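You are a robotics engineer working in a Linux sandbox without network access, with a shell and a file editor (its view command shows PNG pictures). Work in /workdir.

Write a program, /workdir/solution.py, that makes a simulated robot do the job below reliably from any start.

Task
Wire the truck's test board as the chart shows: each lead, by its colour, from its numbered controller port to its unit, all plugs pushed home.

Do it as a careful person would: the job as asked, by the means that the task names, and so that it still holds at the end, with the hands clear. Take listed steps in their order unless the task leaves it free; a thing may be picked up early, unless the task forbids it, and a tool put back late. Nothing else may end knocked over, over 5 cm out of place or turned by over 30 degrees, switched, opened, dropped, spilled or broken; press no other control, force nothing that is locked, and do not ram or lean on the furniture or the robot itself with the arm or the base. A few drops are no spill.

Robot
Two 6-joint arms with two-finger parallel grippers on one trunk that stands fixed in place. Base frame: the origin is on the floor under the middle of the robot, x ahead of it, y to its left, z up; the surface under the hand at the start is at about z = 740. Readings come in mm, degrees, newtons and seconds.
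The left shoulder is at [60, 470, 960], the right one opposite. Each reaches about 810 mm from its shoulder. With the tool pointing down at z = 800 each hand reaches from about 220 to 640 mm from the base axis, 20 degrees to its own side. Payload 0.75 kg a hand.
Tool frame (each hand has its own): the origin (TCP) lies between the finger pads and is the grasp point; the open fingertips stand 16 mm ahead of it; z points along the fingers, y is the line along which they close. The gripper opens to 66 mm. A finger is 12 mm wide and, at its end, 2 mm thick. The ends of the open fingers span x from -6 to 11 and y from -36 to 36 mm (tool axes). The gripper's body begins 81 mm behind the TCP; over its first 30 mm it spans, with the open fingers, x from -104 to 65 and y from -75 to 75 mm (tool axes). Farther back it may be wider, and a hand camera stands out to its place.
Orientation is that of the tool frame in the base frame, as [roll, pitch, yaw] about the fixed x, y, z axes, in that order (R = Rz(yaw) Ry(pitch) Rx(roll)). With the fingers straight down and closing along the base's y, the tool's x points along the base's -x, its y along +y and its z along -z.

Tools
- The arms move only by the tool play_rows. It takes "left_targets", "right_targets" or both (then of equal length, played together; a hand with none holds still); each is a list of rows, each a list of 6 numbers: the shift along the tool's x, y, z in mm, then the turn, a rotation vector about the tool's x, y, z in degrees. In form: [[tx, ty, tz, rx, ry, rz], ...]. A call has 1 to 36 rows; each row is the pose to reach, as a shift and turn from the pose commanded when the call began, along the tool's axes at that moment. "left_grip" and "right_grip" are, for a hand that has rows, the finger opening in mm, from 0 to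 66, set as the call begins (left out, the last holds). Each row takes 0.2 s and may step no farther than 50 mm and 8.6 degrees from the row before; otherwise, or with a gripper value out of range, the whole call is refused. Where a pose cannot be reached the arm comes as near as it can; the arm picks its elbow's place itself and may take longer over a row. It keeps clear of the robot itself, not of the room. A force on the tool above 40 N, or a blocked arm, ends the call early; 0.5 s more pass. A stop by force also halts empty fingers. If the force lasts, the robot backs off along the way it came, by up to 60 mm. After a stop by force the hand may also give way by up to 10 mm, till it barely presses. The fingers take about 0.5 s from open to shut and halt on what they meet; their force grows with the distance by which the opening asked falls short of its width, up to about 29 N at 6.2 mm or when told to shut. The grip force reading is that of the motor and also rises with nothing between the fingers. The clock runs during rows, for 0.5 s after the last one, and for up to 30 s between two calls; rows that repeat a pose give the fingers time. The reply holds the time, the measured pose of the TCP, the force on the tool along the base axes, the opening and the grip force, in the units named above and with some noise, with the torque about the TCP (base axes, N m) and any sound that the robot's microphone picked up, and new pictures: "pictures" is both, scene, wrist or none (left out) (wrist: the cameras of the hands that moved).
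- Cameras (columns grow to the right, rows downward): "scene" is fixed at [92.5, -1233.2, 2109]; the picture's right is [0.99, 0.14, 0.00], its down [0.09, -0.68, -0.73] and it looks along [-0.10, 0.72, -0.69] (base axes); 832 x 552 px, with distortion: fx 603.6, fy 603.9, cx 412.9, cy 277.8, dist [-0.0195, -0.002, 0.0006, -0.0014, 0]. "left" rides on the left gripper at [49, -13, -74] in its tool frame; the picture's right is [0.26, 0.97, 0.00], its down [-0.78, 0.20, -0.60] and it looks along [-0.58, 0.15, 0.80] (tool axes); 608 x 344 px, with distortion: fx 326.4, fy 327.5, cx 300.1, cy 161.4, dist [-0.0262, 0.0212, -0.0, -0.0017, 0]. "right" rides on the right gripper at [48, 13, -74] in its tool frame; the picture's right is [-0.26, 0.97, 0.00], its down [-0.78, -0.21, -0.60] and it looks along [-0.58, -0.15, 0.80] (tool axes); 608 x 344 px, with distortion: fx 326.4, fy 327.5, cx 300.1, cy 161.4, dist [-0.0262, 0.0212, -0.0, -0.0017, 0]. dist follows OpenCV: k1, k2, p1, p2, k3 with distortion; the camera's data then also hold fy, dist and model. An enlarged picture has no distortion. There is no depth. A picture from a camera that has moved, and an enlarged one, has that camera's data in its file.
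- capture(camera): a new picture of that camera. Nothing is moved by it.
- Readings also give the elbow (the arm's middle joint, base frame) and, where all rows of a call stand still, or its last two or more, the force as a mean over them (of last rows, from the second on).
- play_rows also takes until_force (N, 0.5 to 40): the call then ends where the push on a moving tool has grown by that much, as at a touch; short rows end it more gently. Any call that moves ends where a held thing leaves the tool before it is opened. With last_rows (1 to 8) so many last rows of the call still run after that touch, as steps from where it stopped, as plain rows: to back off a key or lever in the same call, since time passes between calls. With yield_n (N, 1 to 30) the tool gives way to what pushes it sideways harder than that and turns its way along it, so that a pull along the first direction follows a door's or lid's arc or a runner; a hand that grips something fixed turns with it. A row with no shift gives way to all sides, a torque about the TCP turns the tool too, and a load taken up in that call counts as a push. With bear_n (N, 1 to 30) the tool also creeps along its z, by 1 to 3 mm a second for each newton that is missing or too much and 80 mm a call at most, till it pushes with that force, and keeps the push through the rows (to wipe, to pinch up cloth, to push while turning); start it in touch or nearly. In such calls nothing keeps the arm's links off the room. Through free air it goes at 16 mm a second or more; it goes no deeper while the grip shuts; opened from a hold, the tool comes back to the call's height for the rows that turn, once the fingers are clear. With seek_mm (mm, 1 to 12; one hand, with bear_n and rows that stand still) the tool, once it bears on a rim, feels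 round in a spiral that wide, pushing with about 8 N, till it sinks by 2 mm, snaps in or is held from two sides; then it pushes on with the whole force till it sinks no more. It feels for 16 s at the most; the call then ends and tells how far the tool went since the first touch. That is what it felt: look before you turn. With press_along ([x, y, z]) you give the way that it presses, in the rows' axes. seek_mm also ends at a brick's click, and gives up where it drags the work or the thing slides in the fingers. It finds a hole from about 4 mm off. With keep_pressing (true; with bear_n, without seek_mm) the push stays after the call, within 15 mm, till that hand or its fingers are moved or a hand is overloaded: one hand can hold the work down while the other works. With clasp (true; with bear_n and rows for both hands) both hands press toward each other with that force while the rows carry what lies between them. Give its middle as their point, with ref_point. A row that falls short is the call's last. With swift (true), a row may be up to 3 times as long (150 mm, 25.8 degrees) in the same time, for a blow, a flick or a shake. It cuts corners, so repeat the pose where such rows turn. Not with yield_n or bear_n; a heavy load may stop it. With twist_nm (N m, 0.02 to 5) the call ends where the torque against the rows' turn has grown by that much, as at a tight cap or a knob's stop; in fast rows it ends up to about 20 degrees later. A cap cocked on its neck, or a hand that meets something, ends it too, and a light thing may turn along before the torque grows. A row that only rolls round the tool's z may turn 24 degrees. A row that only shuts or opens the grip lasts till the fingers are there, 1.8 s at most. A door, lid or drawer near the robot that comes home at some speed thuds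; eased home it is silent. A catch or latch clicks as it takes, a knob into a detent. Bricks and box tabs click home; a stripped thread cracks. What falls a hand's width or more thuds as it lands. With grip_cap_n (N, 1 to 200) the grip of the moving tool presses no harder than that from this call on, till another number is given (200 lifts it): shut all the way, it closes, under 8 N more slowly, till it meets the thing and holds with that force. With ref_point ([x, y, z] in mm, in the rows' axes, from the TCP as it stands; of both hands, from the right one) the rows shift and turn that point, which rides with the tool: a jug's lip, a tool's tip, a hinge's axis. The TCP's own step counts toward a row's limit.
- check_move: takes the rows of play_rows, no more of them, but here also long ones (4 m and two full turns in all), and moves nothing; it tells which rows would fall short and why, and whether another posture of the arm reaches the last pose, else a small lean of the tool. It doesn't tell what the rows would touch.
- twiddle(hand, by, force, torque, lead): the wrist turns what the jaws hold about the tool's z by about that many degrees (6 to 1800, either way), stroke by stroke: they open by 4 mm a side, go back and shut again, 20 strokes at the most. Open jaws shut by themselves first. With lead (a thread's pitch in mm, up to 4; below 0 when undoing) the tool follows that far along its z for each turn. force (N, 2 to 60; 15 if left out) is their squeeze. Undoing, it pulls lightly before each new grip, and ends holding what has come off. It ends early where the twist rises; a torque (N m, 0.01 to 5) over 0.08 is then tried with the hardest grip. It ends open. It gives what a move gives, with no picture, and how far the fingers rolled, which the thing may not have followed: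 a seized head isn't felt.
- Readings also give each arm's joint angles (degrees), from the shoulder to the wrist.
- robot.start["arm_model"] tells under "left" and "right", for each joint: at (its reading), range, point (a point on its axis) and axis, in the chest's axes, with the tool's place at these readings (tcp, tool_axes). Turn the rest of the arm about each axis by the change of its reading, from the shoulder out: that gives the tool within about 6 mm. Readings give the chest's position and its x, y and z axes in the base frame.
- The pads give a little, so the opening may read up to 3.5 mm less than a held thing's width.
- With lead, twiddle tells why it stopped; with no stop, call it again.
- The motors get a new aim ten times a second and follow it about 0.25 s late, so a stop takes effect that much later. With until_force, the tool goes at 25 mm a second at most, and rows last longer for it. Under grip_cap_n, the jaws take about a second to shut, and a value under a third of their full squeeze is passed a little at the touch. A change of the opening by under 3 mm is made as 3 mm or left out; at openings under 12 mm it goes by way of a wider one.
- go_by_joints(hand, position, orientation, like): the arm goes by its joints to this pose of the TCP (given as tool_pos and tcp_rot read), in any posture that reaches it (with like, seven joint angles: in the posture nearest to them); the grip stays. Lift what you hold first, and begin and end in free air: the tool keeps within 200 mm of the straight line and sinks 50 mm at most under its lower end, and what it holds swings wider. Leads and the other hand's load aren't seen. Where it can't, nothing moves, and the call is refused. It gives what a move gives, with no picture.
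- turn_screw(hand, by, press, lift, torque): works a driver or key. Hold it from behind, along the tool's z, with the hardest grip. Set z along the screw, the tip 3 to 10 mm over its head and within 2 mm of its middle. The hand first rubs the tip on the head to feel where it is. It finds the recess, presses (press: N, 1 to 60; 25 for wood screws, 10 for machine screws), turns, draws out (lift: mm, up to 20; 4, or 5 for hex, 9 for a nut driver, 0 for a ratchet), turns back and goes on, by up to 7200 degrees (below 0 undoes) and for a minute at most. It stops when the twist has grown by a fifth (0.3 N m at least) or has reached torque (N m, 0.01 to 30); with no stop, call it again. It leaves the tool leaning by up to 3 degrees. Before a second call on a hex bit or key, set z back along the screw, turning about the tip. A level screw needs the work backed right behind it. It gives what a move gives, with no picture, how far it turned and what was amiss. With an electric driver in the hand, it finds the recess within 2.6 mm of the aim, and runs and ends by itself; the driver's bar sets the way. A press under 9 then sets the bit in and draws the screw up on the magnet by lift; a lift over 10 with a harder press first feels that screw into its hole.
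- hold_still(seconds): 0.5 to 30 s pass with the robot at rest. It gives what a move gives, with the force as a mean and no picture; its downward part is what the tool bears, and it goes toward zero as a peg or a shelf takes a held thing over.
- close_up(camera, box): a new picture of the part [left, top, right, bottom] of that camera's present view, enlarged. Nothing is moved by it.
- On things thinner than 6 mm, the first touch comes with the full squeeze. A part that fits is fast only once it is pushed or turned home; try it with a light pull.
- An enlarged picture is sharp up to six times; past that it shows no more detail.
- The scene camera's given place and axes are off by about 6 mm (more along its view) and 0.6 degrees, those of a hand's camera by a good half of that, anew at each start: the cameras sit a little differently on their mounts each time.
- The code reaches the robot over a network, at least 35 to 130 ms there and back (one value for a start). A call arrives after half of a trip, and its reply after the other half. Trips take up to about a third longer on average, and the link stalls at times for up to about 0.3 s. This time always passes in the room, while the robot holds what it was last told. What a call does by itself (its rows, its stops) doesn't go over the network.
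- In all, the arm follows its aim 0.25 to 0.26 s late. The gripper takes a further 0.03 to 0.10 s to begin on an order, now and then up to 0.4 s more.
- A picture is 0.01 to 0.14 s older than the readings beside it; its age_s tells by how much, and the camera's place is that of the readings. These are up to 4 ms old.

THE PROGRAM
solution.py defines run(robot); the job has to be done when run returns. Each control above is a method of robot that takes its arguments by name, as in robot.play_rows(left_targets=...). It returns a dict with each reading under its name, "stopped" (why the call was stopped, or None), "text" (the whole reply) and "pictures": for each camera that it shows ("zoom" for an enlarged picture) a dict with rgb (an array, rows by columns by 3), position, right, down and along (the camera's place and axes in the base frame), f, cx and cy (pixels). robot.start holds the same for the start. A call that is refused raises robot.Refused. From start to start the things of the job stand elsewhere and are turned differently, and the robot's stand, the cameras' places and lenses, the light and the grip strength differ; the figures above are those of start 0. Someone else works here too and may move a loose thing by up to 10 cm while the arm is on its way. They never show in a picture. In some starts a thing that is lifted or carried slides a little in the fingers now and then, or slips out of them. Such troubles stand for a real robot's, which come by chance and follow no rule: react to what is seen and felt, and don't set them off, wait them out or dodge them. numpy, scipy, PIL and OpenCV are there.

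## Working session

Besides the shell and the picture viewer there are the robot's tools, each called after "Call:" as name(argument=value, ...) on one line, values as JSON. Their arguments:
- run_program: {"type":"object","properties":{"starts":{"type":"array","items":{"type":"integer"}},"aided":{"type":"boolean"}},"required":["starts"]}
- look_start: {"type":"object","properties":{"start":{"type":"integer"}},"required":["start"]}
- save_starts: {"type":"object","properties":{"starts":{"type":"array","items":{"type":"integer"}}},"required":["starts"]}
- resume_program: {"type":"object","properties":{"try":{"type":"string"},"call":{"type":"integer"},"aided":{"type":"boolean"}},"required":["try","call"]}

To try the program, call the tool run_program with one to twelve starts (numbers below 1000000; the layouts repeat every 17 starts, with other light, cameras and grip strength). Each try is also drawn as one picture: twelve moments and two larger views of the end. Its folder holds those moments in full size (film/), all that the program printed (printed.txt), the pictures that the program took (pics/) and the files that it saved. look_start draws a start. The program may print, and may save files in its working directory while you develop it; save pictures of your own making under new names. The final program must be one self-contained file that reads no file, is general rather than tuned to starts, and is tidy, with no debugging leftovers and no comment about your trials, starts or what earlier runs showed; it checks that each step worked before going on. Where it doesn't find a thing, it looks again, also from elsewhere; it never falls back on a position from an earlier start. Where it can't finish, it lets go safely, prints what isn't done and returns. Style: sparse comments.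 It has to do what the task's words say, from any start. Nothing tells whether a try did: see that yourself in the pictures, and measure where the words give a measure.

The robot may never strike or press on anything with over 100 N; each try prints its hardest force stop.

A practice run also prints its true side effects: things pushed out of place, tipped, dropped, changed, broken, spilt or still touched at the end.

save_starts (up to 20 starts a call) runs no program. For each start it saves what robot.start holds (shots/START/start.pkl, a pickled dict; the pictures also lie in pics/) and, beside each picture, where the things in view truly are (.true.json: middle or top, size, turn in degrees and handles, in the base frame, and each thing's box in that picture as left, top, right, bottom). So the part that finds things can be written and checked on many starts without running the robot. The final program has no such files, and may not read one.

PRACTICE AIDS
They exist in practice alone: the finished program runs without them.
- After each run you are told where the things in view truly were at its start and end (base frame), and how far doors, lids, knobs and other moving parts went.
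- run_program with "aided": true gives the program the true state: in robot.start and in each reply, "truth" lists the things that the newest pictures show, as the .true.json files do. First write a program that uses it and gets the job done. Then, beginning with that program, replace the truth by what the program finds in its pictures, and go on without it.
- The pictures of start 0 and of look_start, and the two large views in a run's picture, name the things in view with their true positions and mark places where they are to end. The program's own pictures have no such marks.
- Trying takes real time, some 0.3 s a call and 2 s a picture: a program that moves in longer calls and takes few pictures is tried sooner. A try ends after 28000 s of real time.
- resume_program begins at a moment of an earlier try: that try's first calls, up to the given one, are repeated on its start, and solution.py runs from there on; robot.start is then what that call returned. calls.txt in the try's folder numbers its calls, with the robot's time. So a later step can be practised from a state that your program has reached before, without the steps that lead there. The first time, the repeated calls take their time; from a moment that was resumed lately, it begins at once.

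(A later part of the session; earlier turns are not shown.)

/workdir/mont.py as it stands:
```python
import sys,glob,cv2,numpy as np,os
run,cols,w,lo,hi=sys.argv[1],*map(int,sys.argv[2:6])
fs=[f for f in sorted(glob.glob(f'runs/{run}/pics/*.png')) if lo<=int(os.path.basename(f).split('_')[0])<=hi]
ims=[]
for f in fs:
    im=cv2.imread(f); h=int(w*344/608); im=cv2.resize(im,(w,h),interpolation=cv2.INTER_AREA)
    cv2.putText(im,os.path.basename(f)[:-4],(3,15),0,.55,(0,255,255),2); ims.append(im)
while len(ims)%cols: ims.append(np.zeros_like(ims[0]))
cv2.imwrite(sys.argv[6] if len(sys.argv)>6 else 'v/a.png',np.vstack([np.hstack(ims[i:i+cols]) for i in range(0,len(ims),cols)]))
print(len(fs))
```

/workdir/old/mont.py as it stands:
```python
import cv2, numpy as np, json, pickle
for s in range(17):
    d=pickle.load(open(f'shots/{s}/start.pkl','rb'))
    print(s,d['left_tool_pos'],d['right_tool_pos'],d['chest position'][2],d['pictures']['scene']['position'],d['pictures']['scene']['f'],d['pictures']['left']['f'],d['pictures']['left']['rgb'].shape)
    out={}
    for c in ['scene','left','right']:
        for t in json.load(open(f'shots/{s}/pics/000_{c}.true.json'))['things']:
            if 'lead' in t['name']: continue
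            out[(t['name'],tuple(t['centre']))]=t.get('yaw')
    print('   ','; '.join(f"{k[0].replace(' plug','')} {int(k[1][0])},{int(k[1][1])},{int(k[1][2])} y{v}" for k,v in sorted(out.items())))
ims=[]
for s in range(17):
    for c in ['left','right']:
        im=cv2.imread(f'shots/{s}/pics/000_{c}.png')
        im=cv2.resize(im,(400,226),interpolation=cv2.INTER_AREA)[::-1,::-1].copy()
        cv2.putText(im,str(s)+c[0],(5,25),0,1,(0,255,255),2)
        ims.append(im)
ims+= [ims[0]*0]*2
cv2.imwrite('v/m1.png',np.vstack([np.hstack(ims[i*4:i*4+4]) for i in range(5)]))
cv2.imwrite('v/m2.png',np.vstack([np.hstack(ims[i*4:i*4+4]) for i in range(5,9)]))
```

View /workdir/v/a.png

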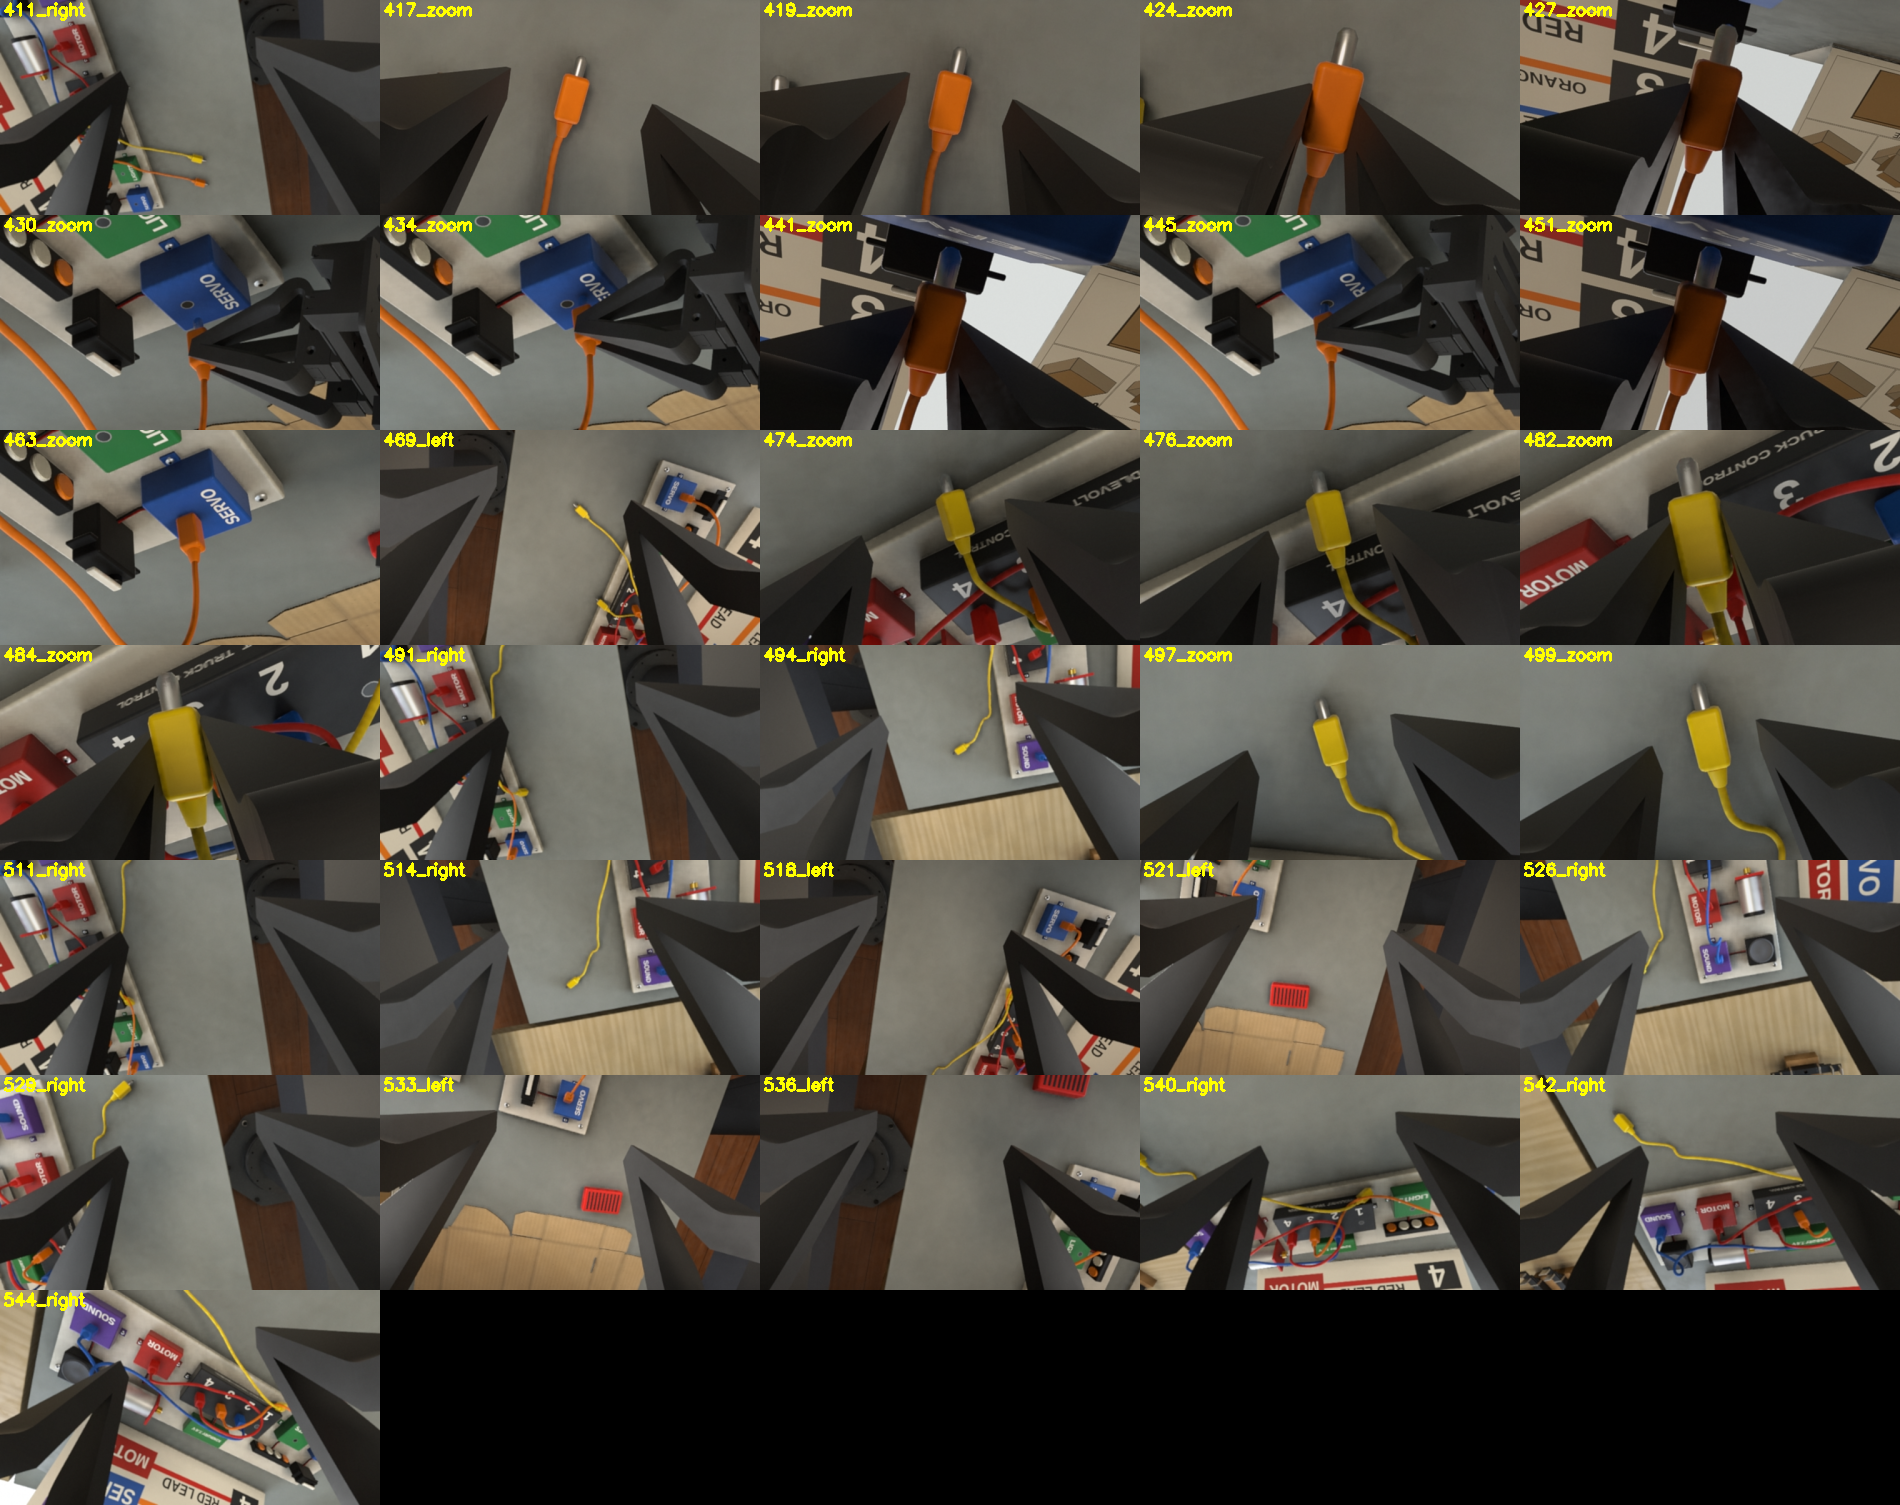

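View /workdir/v/b.png

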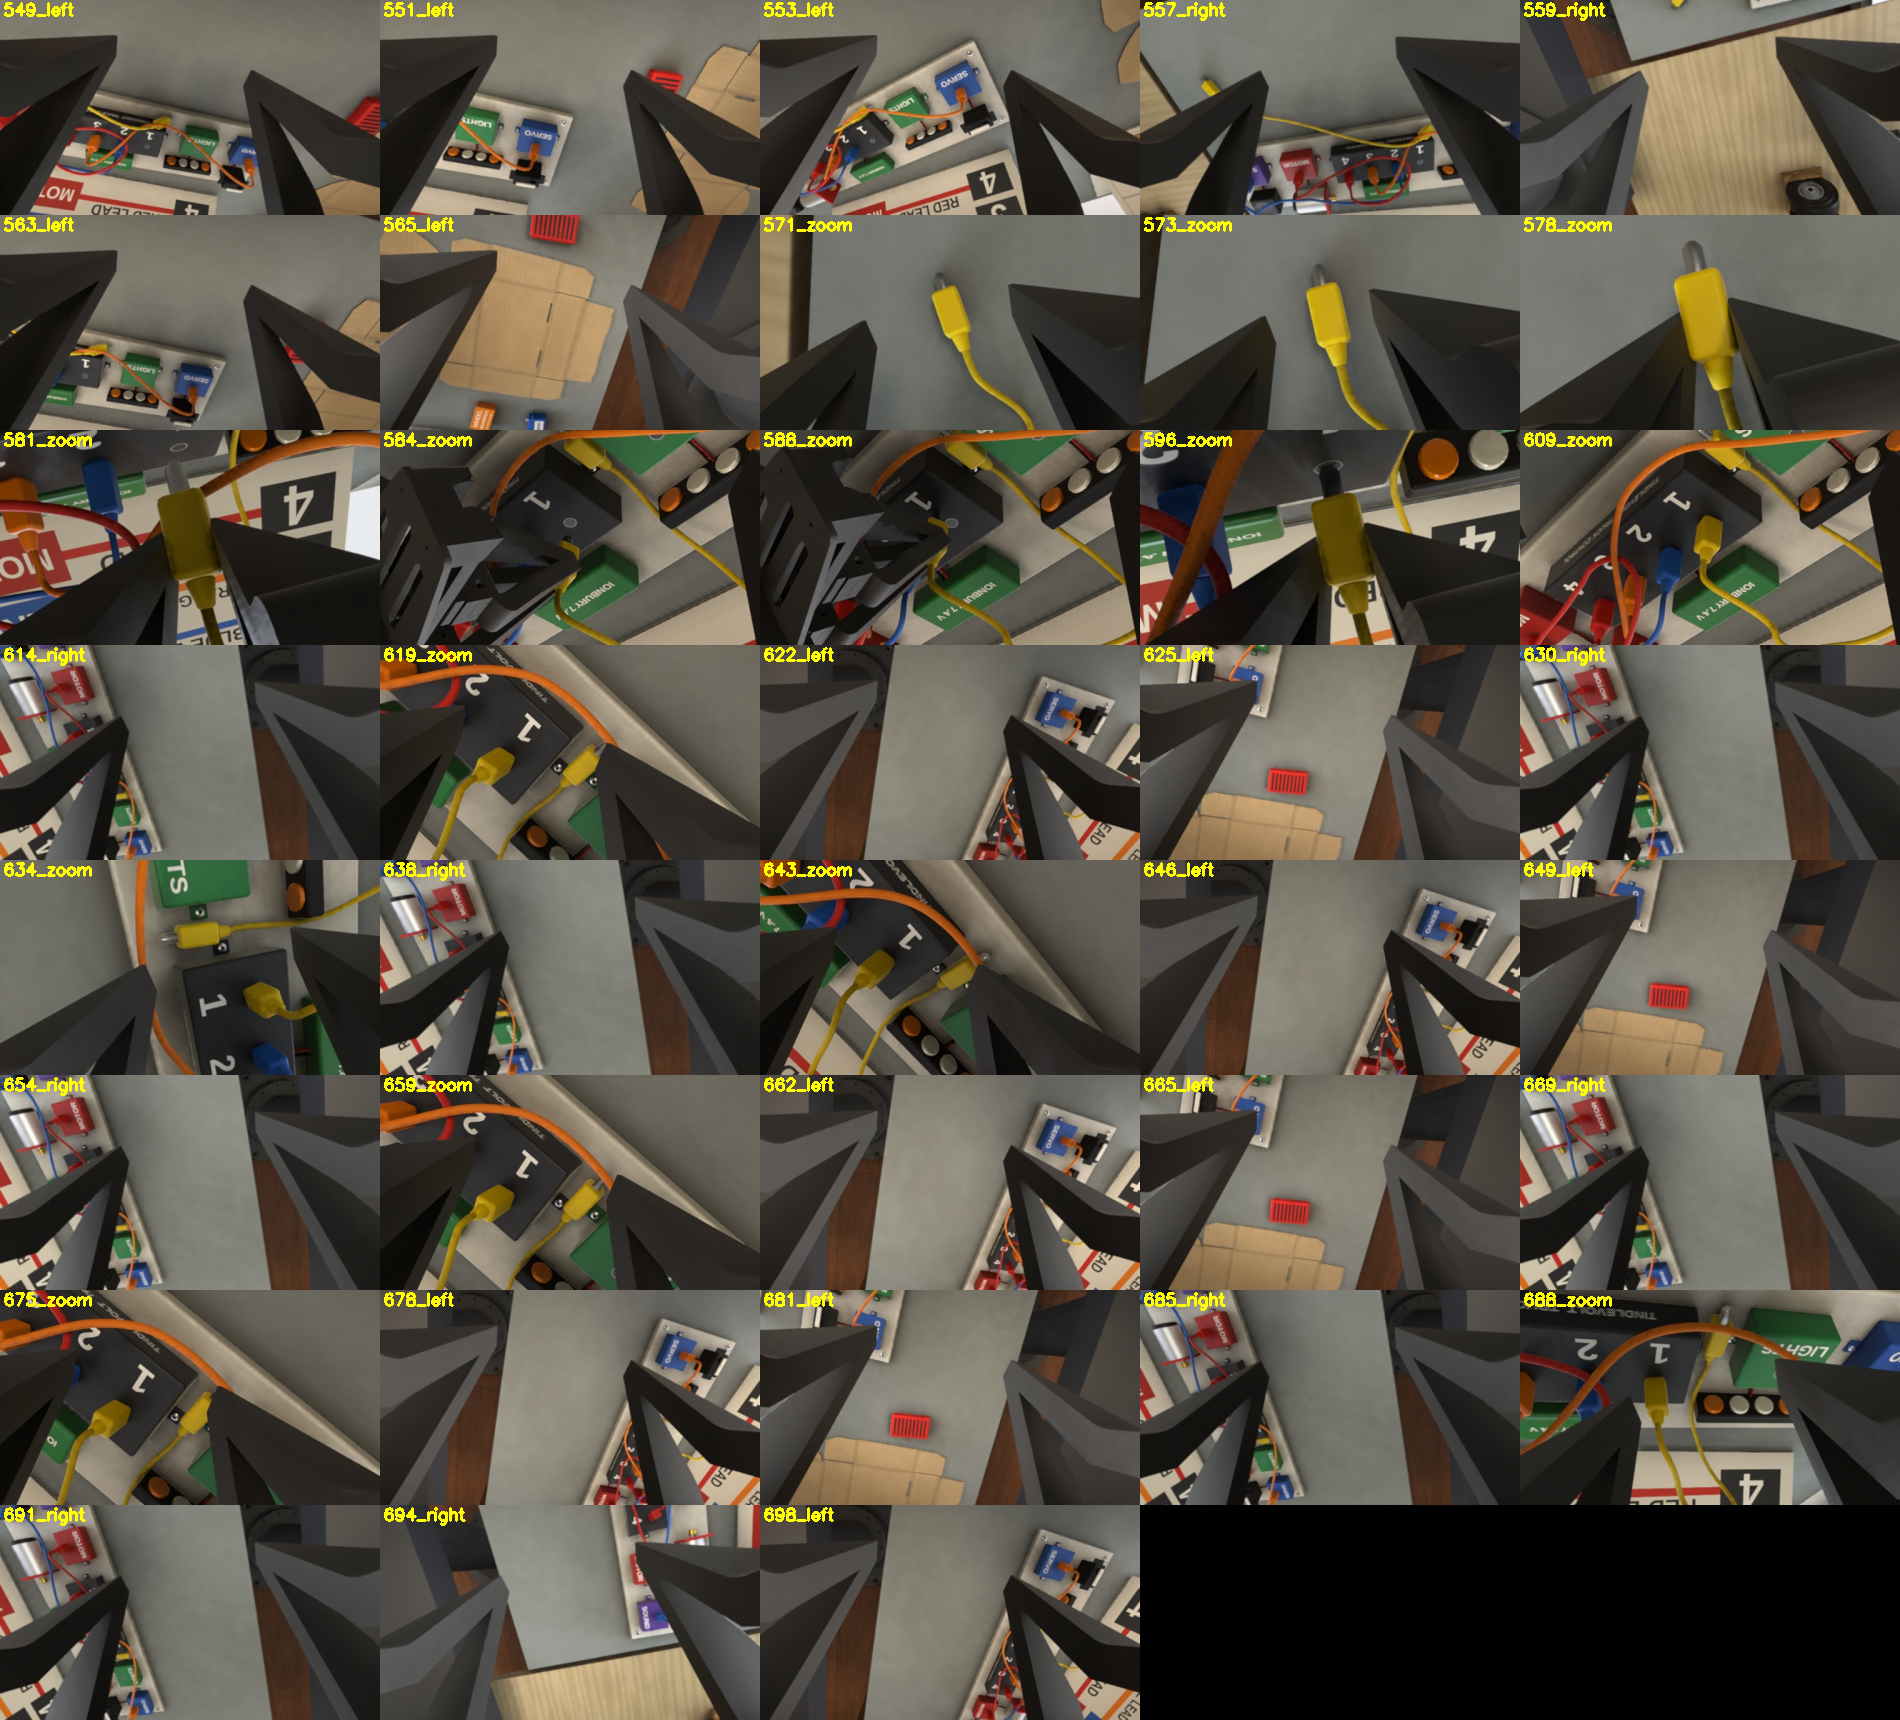

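```bash
cd /workdir && python mont.py 052_start158 5 380 320 410 v/a.png; for r in 128 134; do ls runs/052_start$r/pics/*.png | xargs -n1 basename | tail -22 | tr '\n' ' '; echo; done
```

```text
23
491_zoom.png 497_zoom.png 501_zoom.png 507_zoom.png 519_zoom.png 525_left.png 530_zoom.png 532_zoom.png 537_zoom.png 540_zoom.png 544_zoom.png 548_zoom.png 554_zoom.png 574_zoom.png 580_zoom.png 582_zoom.png 584_zoom.png 586_zoom.png 590_zoom.png 592_zoom.png 594_zoom.png 596_zoom.png 
566_zoom.png 571_zoom.png 574_zoom.png 577_zoom.png 581_zoom.png 588_zoom.png 607_zoom.png 612_zoom.png 614_zoom.png 616_zoom.png 618_zoom.png 623_zoom.png 625_zoom.png 629_zoom.png 642_zoom.png 644_zoom.png 648_zoom.png 665_zoom.png 667_zoom.png 669_zoom.png 671_zoom.png 673_zoom.png 
```

View /workdir/v/a.png

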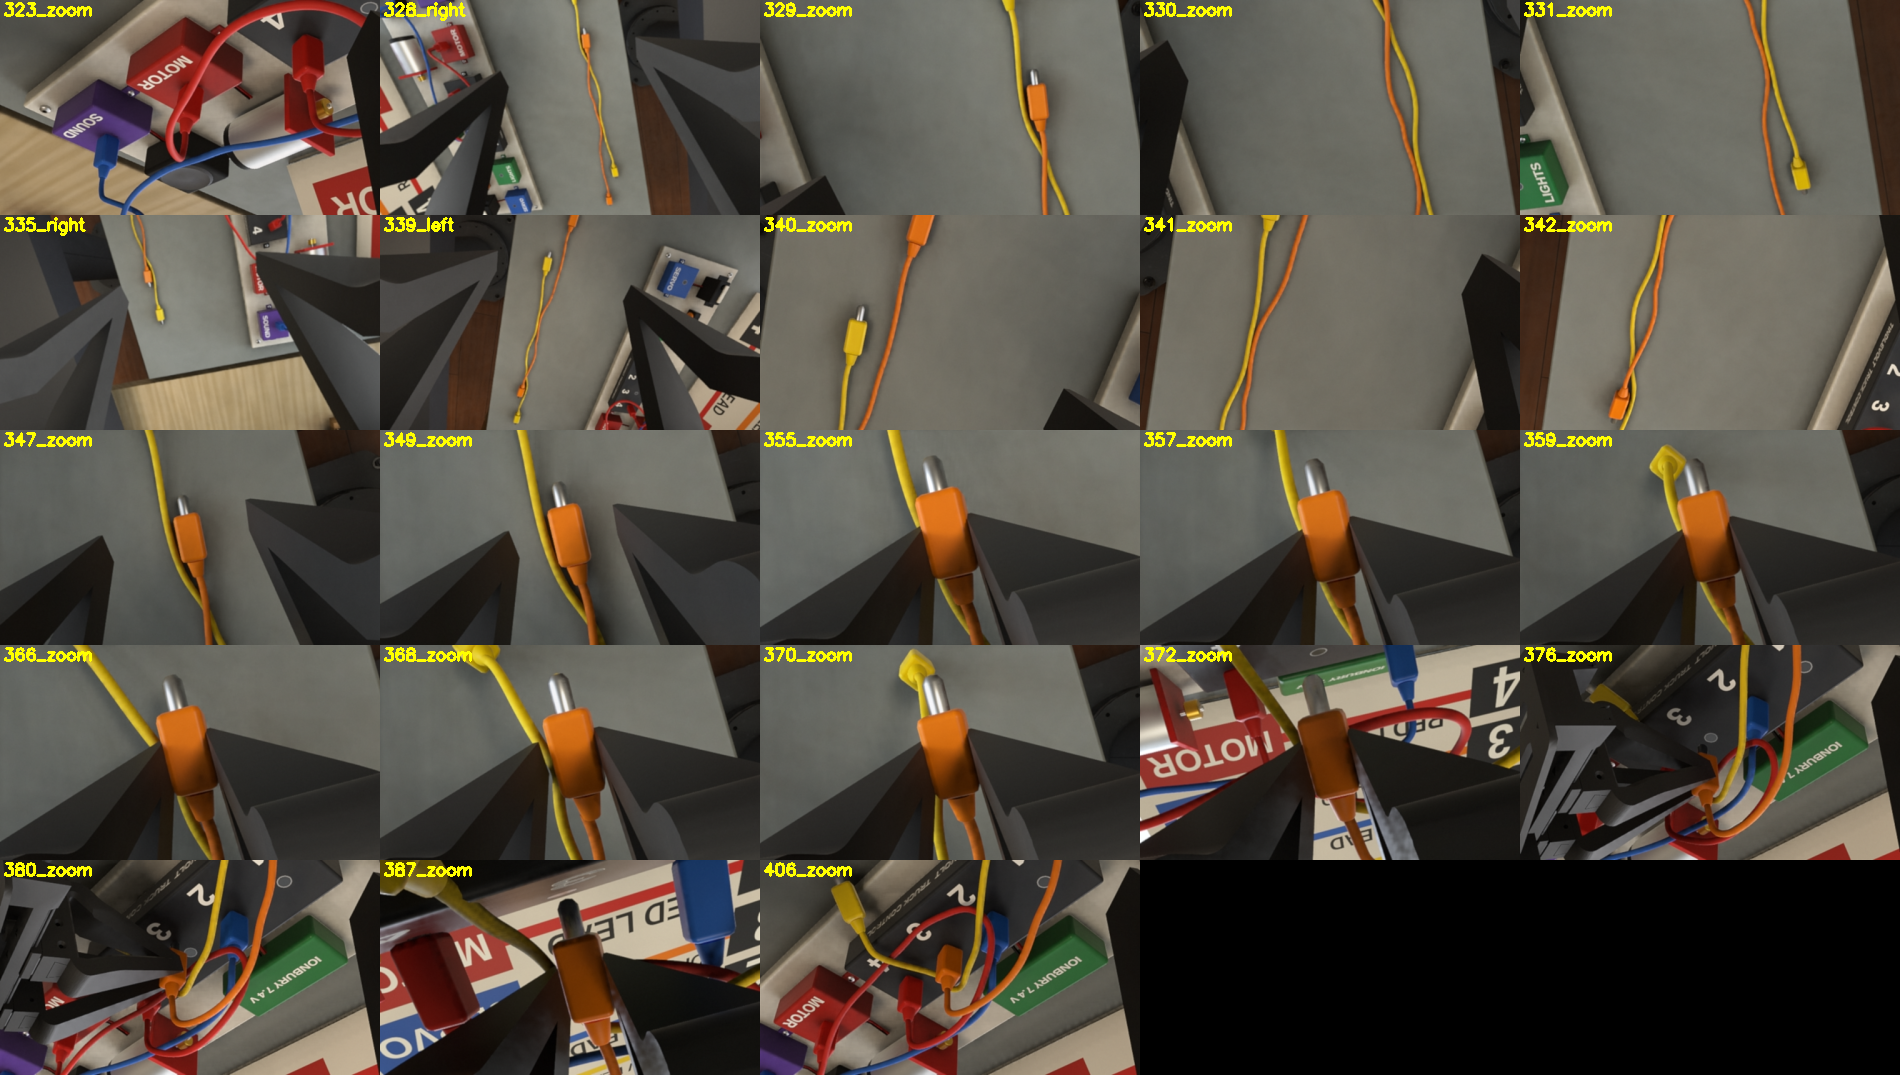

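```bash
cd /workdir && python mont.py 052_start128 3 608 574 600 v/a.png; python mont.py 052_start134 4 480 607 700 v/b.png; ls pinch | head; ls pinch | wc -l; grep -l pinch *.py
```

```text
9
16
029_start38_90.pkl
029_start39_122.pkl
029_start39_92.pkl
029_start43_102.pkl
029_start43_105.pkl
029_start43_108.pkl
029_start43_115.pkl
029_start43_118.pkl
029_start43_126.pkl
029_start43_129.pkl
34
dev2.py
p6.py
sol.py
solution.py
t6.py
t7.py
```

View /workdir/v/a.png

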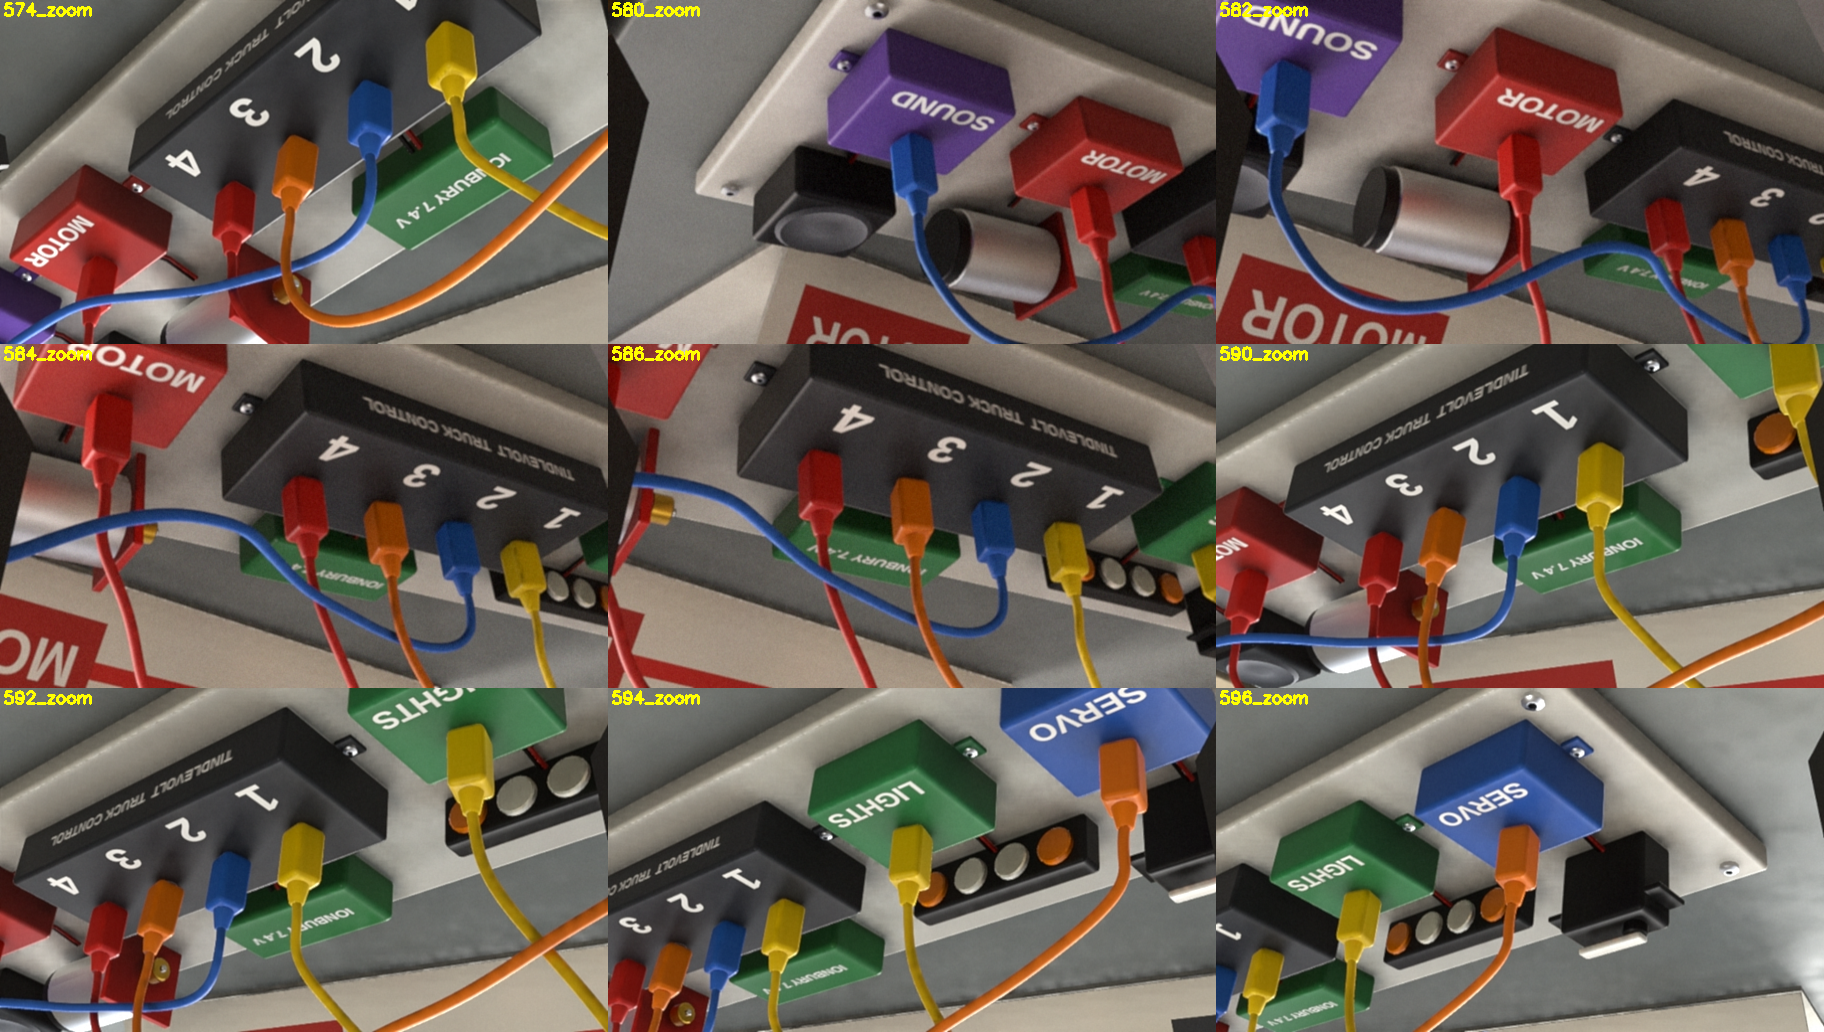

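View /workdir/v/b.png

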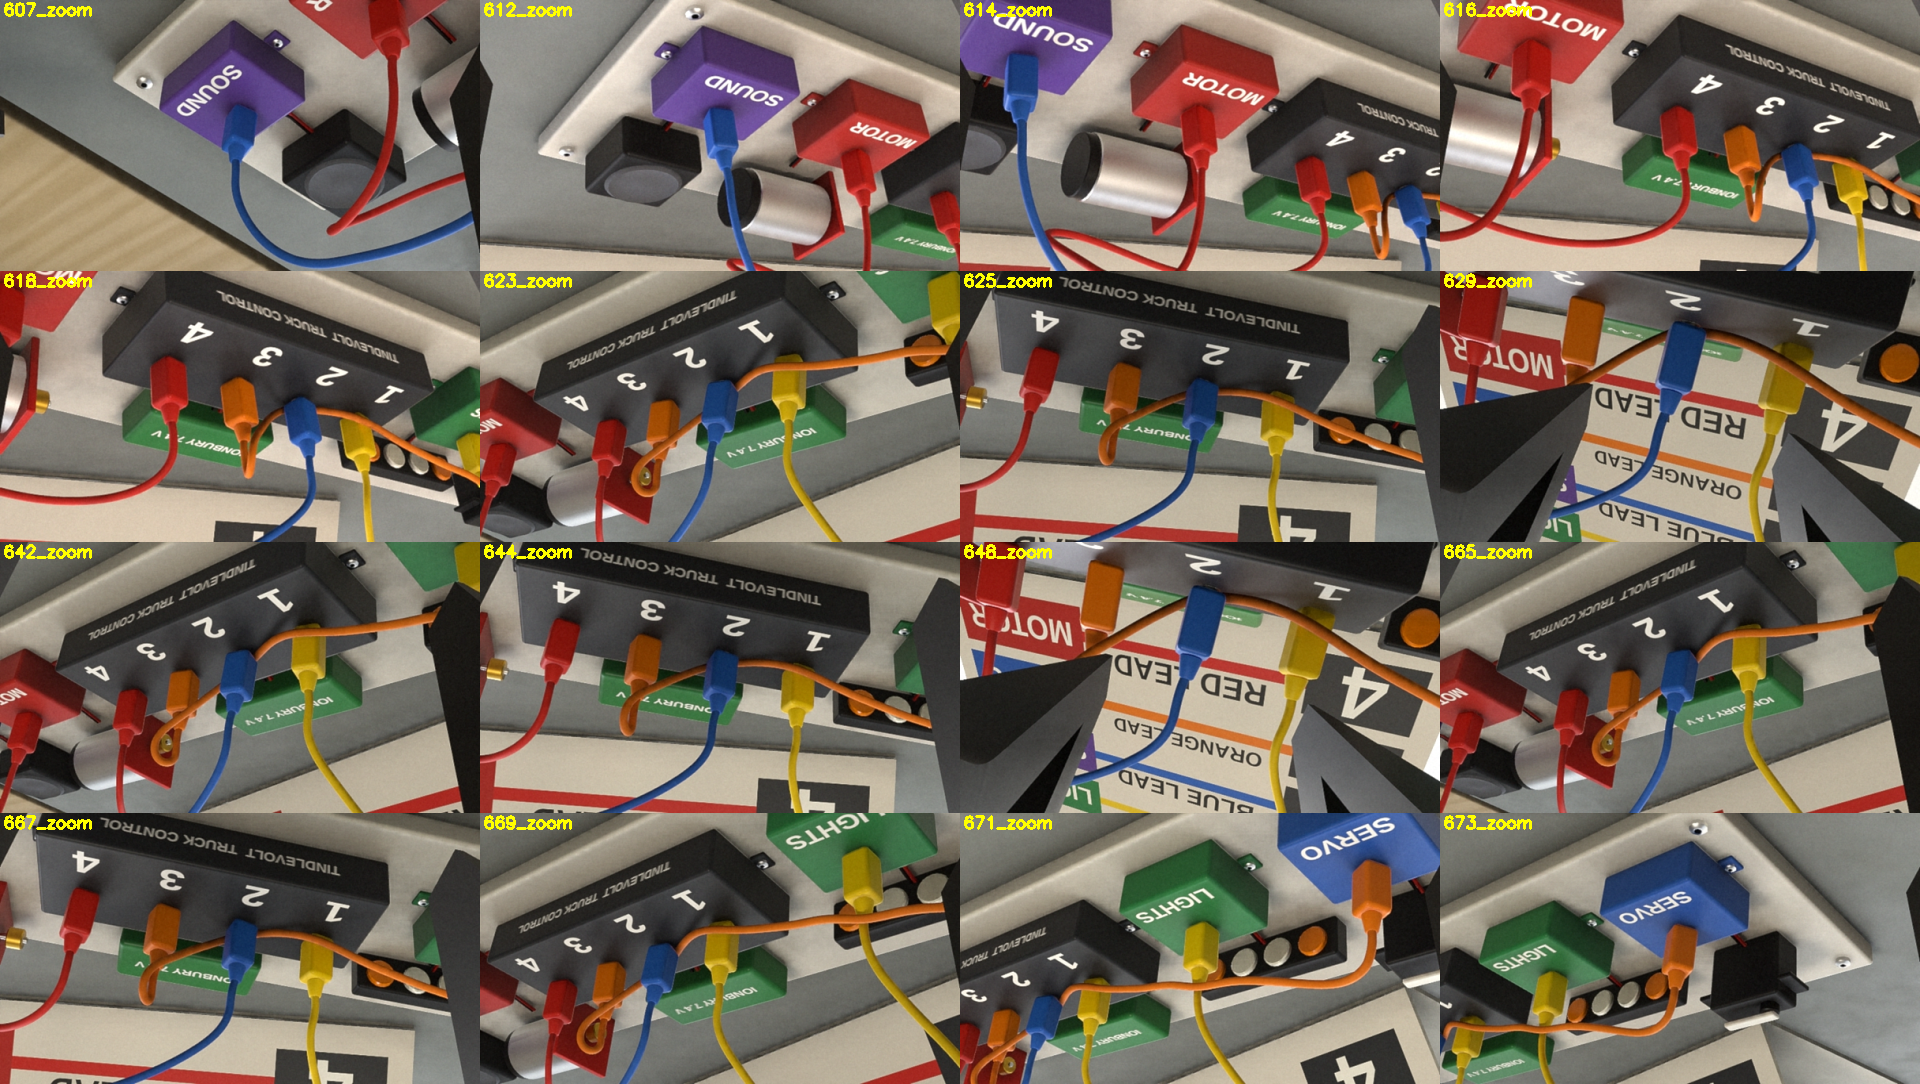

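```bash
cd /workdir && ls runs/052_start134/pics/*.png | xargs -n1 basename | tail -52 | head -32 | tr '\n' ' '; python mont.py 052_start134 4 480 490 560 v/a.png; cat t7.py | head -60
```

```text
387_zoom.png 395_zoom.png 400_zoom.png 408_zoom.png 414_zoom.png 416_zoom.png 420_zoom.png 428_zoom.png 447_zoom.png 453_left.png 456_zoom.png 458_zoom.png 463_zoom.png 466_zoom.png 470_zoom.png 475_zoom.png 481_zoom.png 493_zoom.png 499_left.png 502_left.png 506_zoom.png 508_zoom.png 513_zoom.png 517_zoom.png 520_zoom.png 524_zoom.png 532_zoom.png 553_zoom.png 558_left.png 564_zoom.png 566_zoom.png 571_zoom.png 12
exec(open('off.py').read())
import glob
tiles=[]
for f in sorted(glob.glob('pinch/*.pkl')):
    colour,res,a,b=pickle.load(open(f,'rb')); out=[]
    vs=[mkview(a),mkview(b)]
    grip=held(28)
    for size in (3.2,2.8,2.4,2.0,0):
        riding=True
        for view in vs:
            depth=view.depth(place(view.tool,grip[:3,3])); hidden=[place(view.tool@grip,BODY)]
            riding&=np.array([opened(cable_mask(view,o,hidden,depth),size*view.f/depth) for o in LEAD_COLOURS if o!=colour])
        out.append(round(riding.sum()*(depth/view.f)**2))
    print(f[6:-4],colour,res,out,round(depth),round(view.f/depth,1))
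    t=np.hstack([cv2.resize(v.rgb[:,150:460],(155,172)) for v in vs]).copy()
    cv2.putText(t,f[15:-4]+' '+res[0]+' '+str(out[0]),(2,14),0,.5,(255,255,255),1); tiles.append(t)
while len(tiles)%5: tiles.append(0*tiles[0])
cv2.imwrite('v/a.png',np.vstack([np.hstack(tiles[i:i+5]) for i in range(0,len(tiles),5)])[...,::-1])
```

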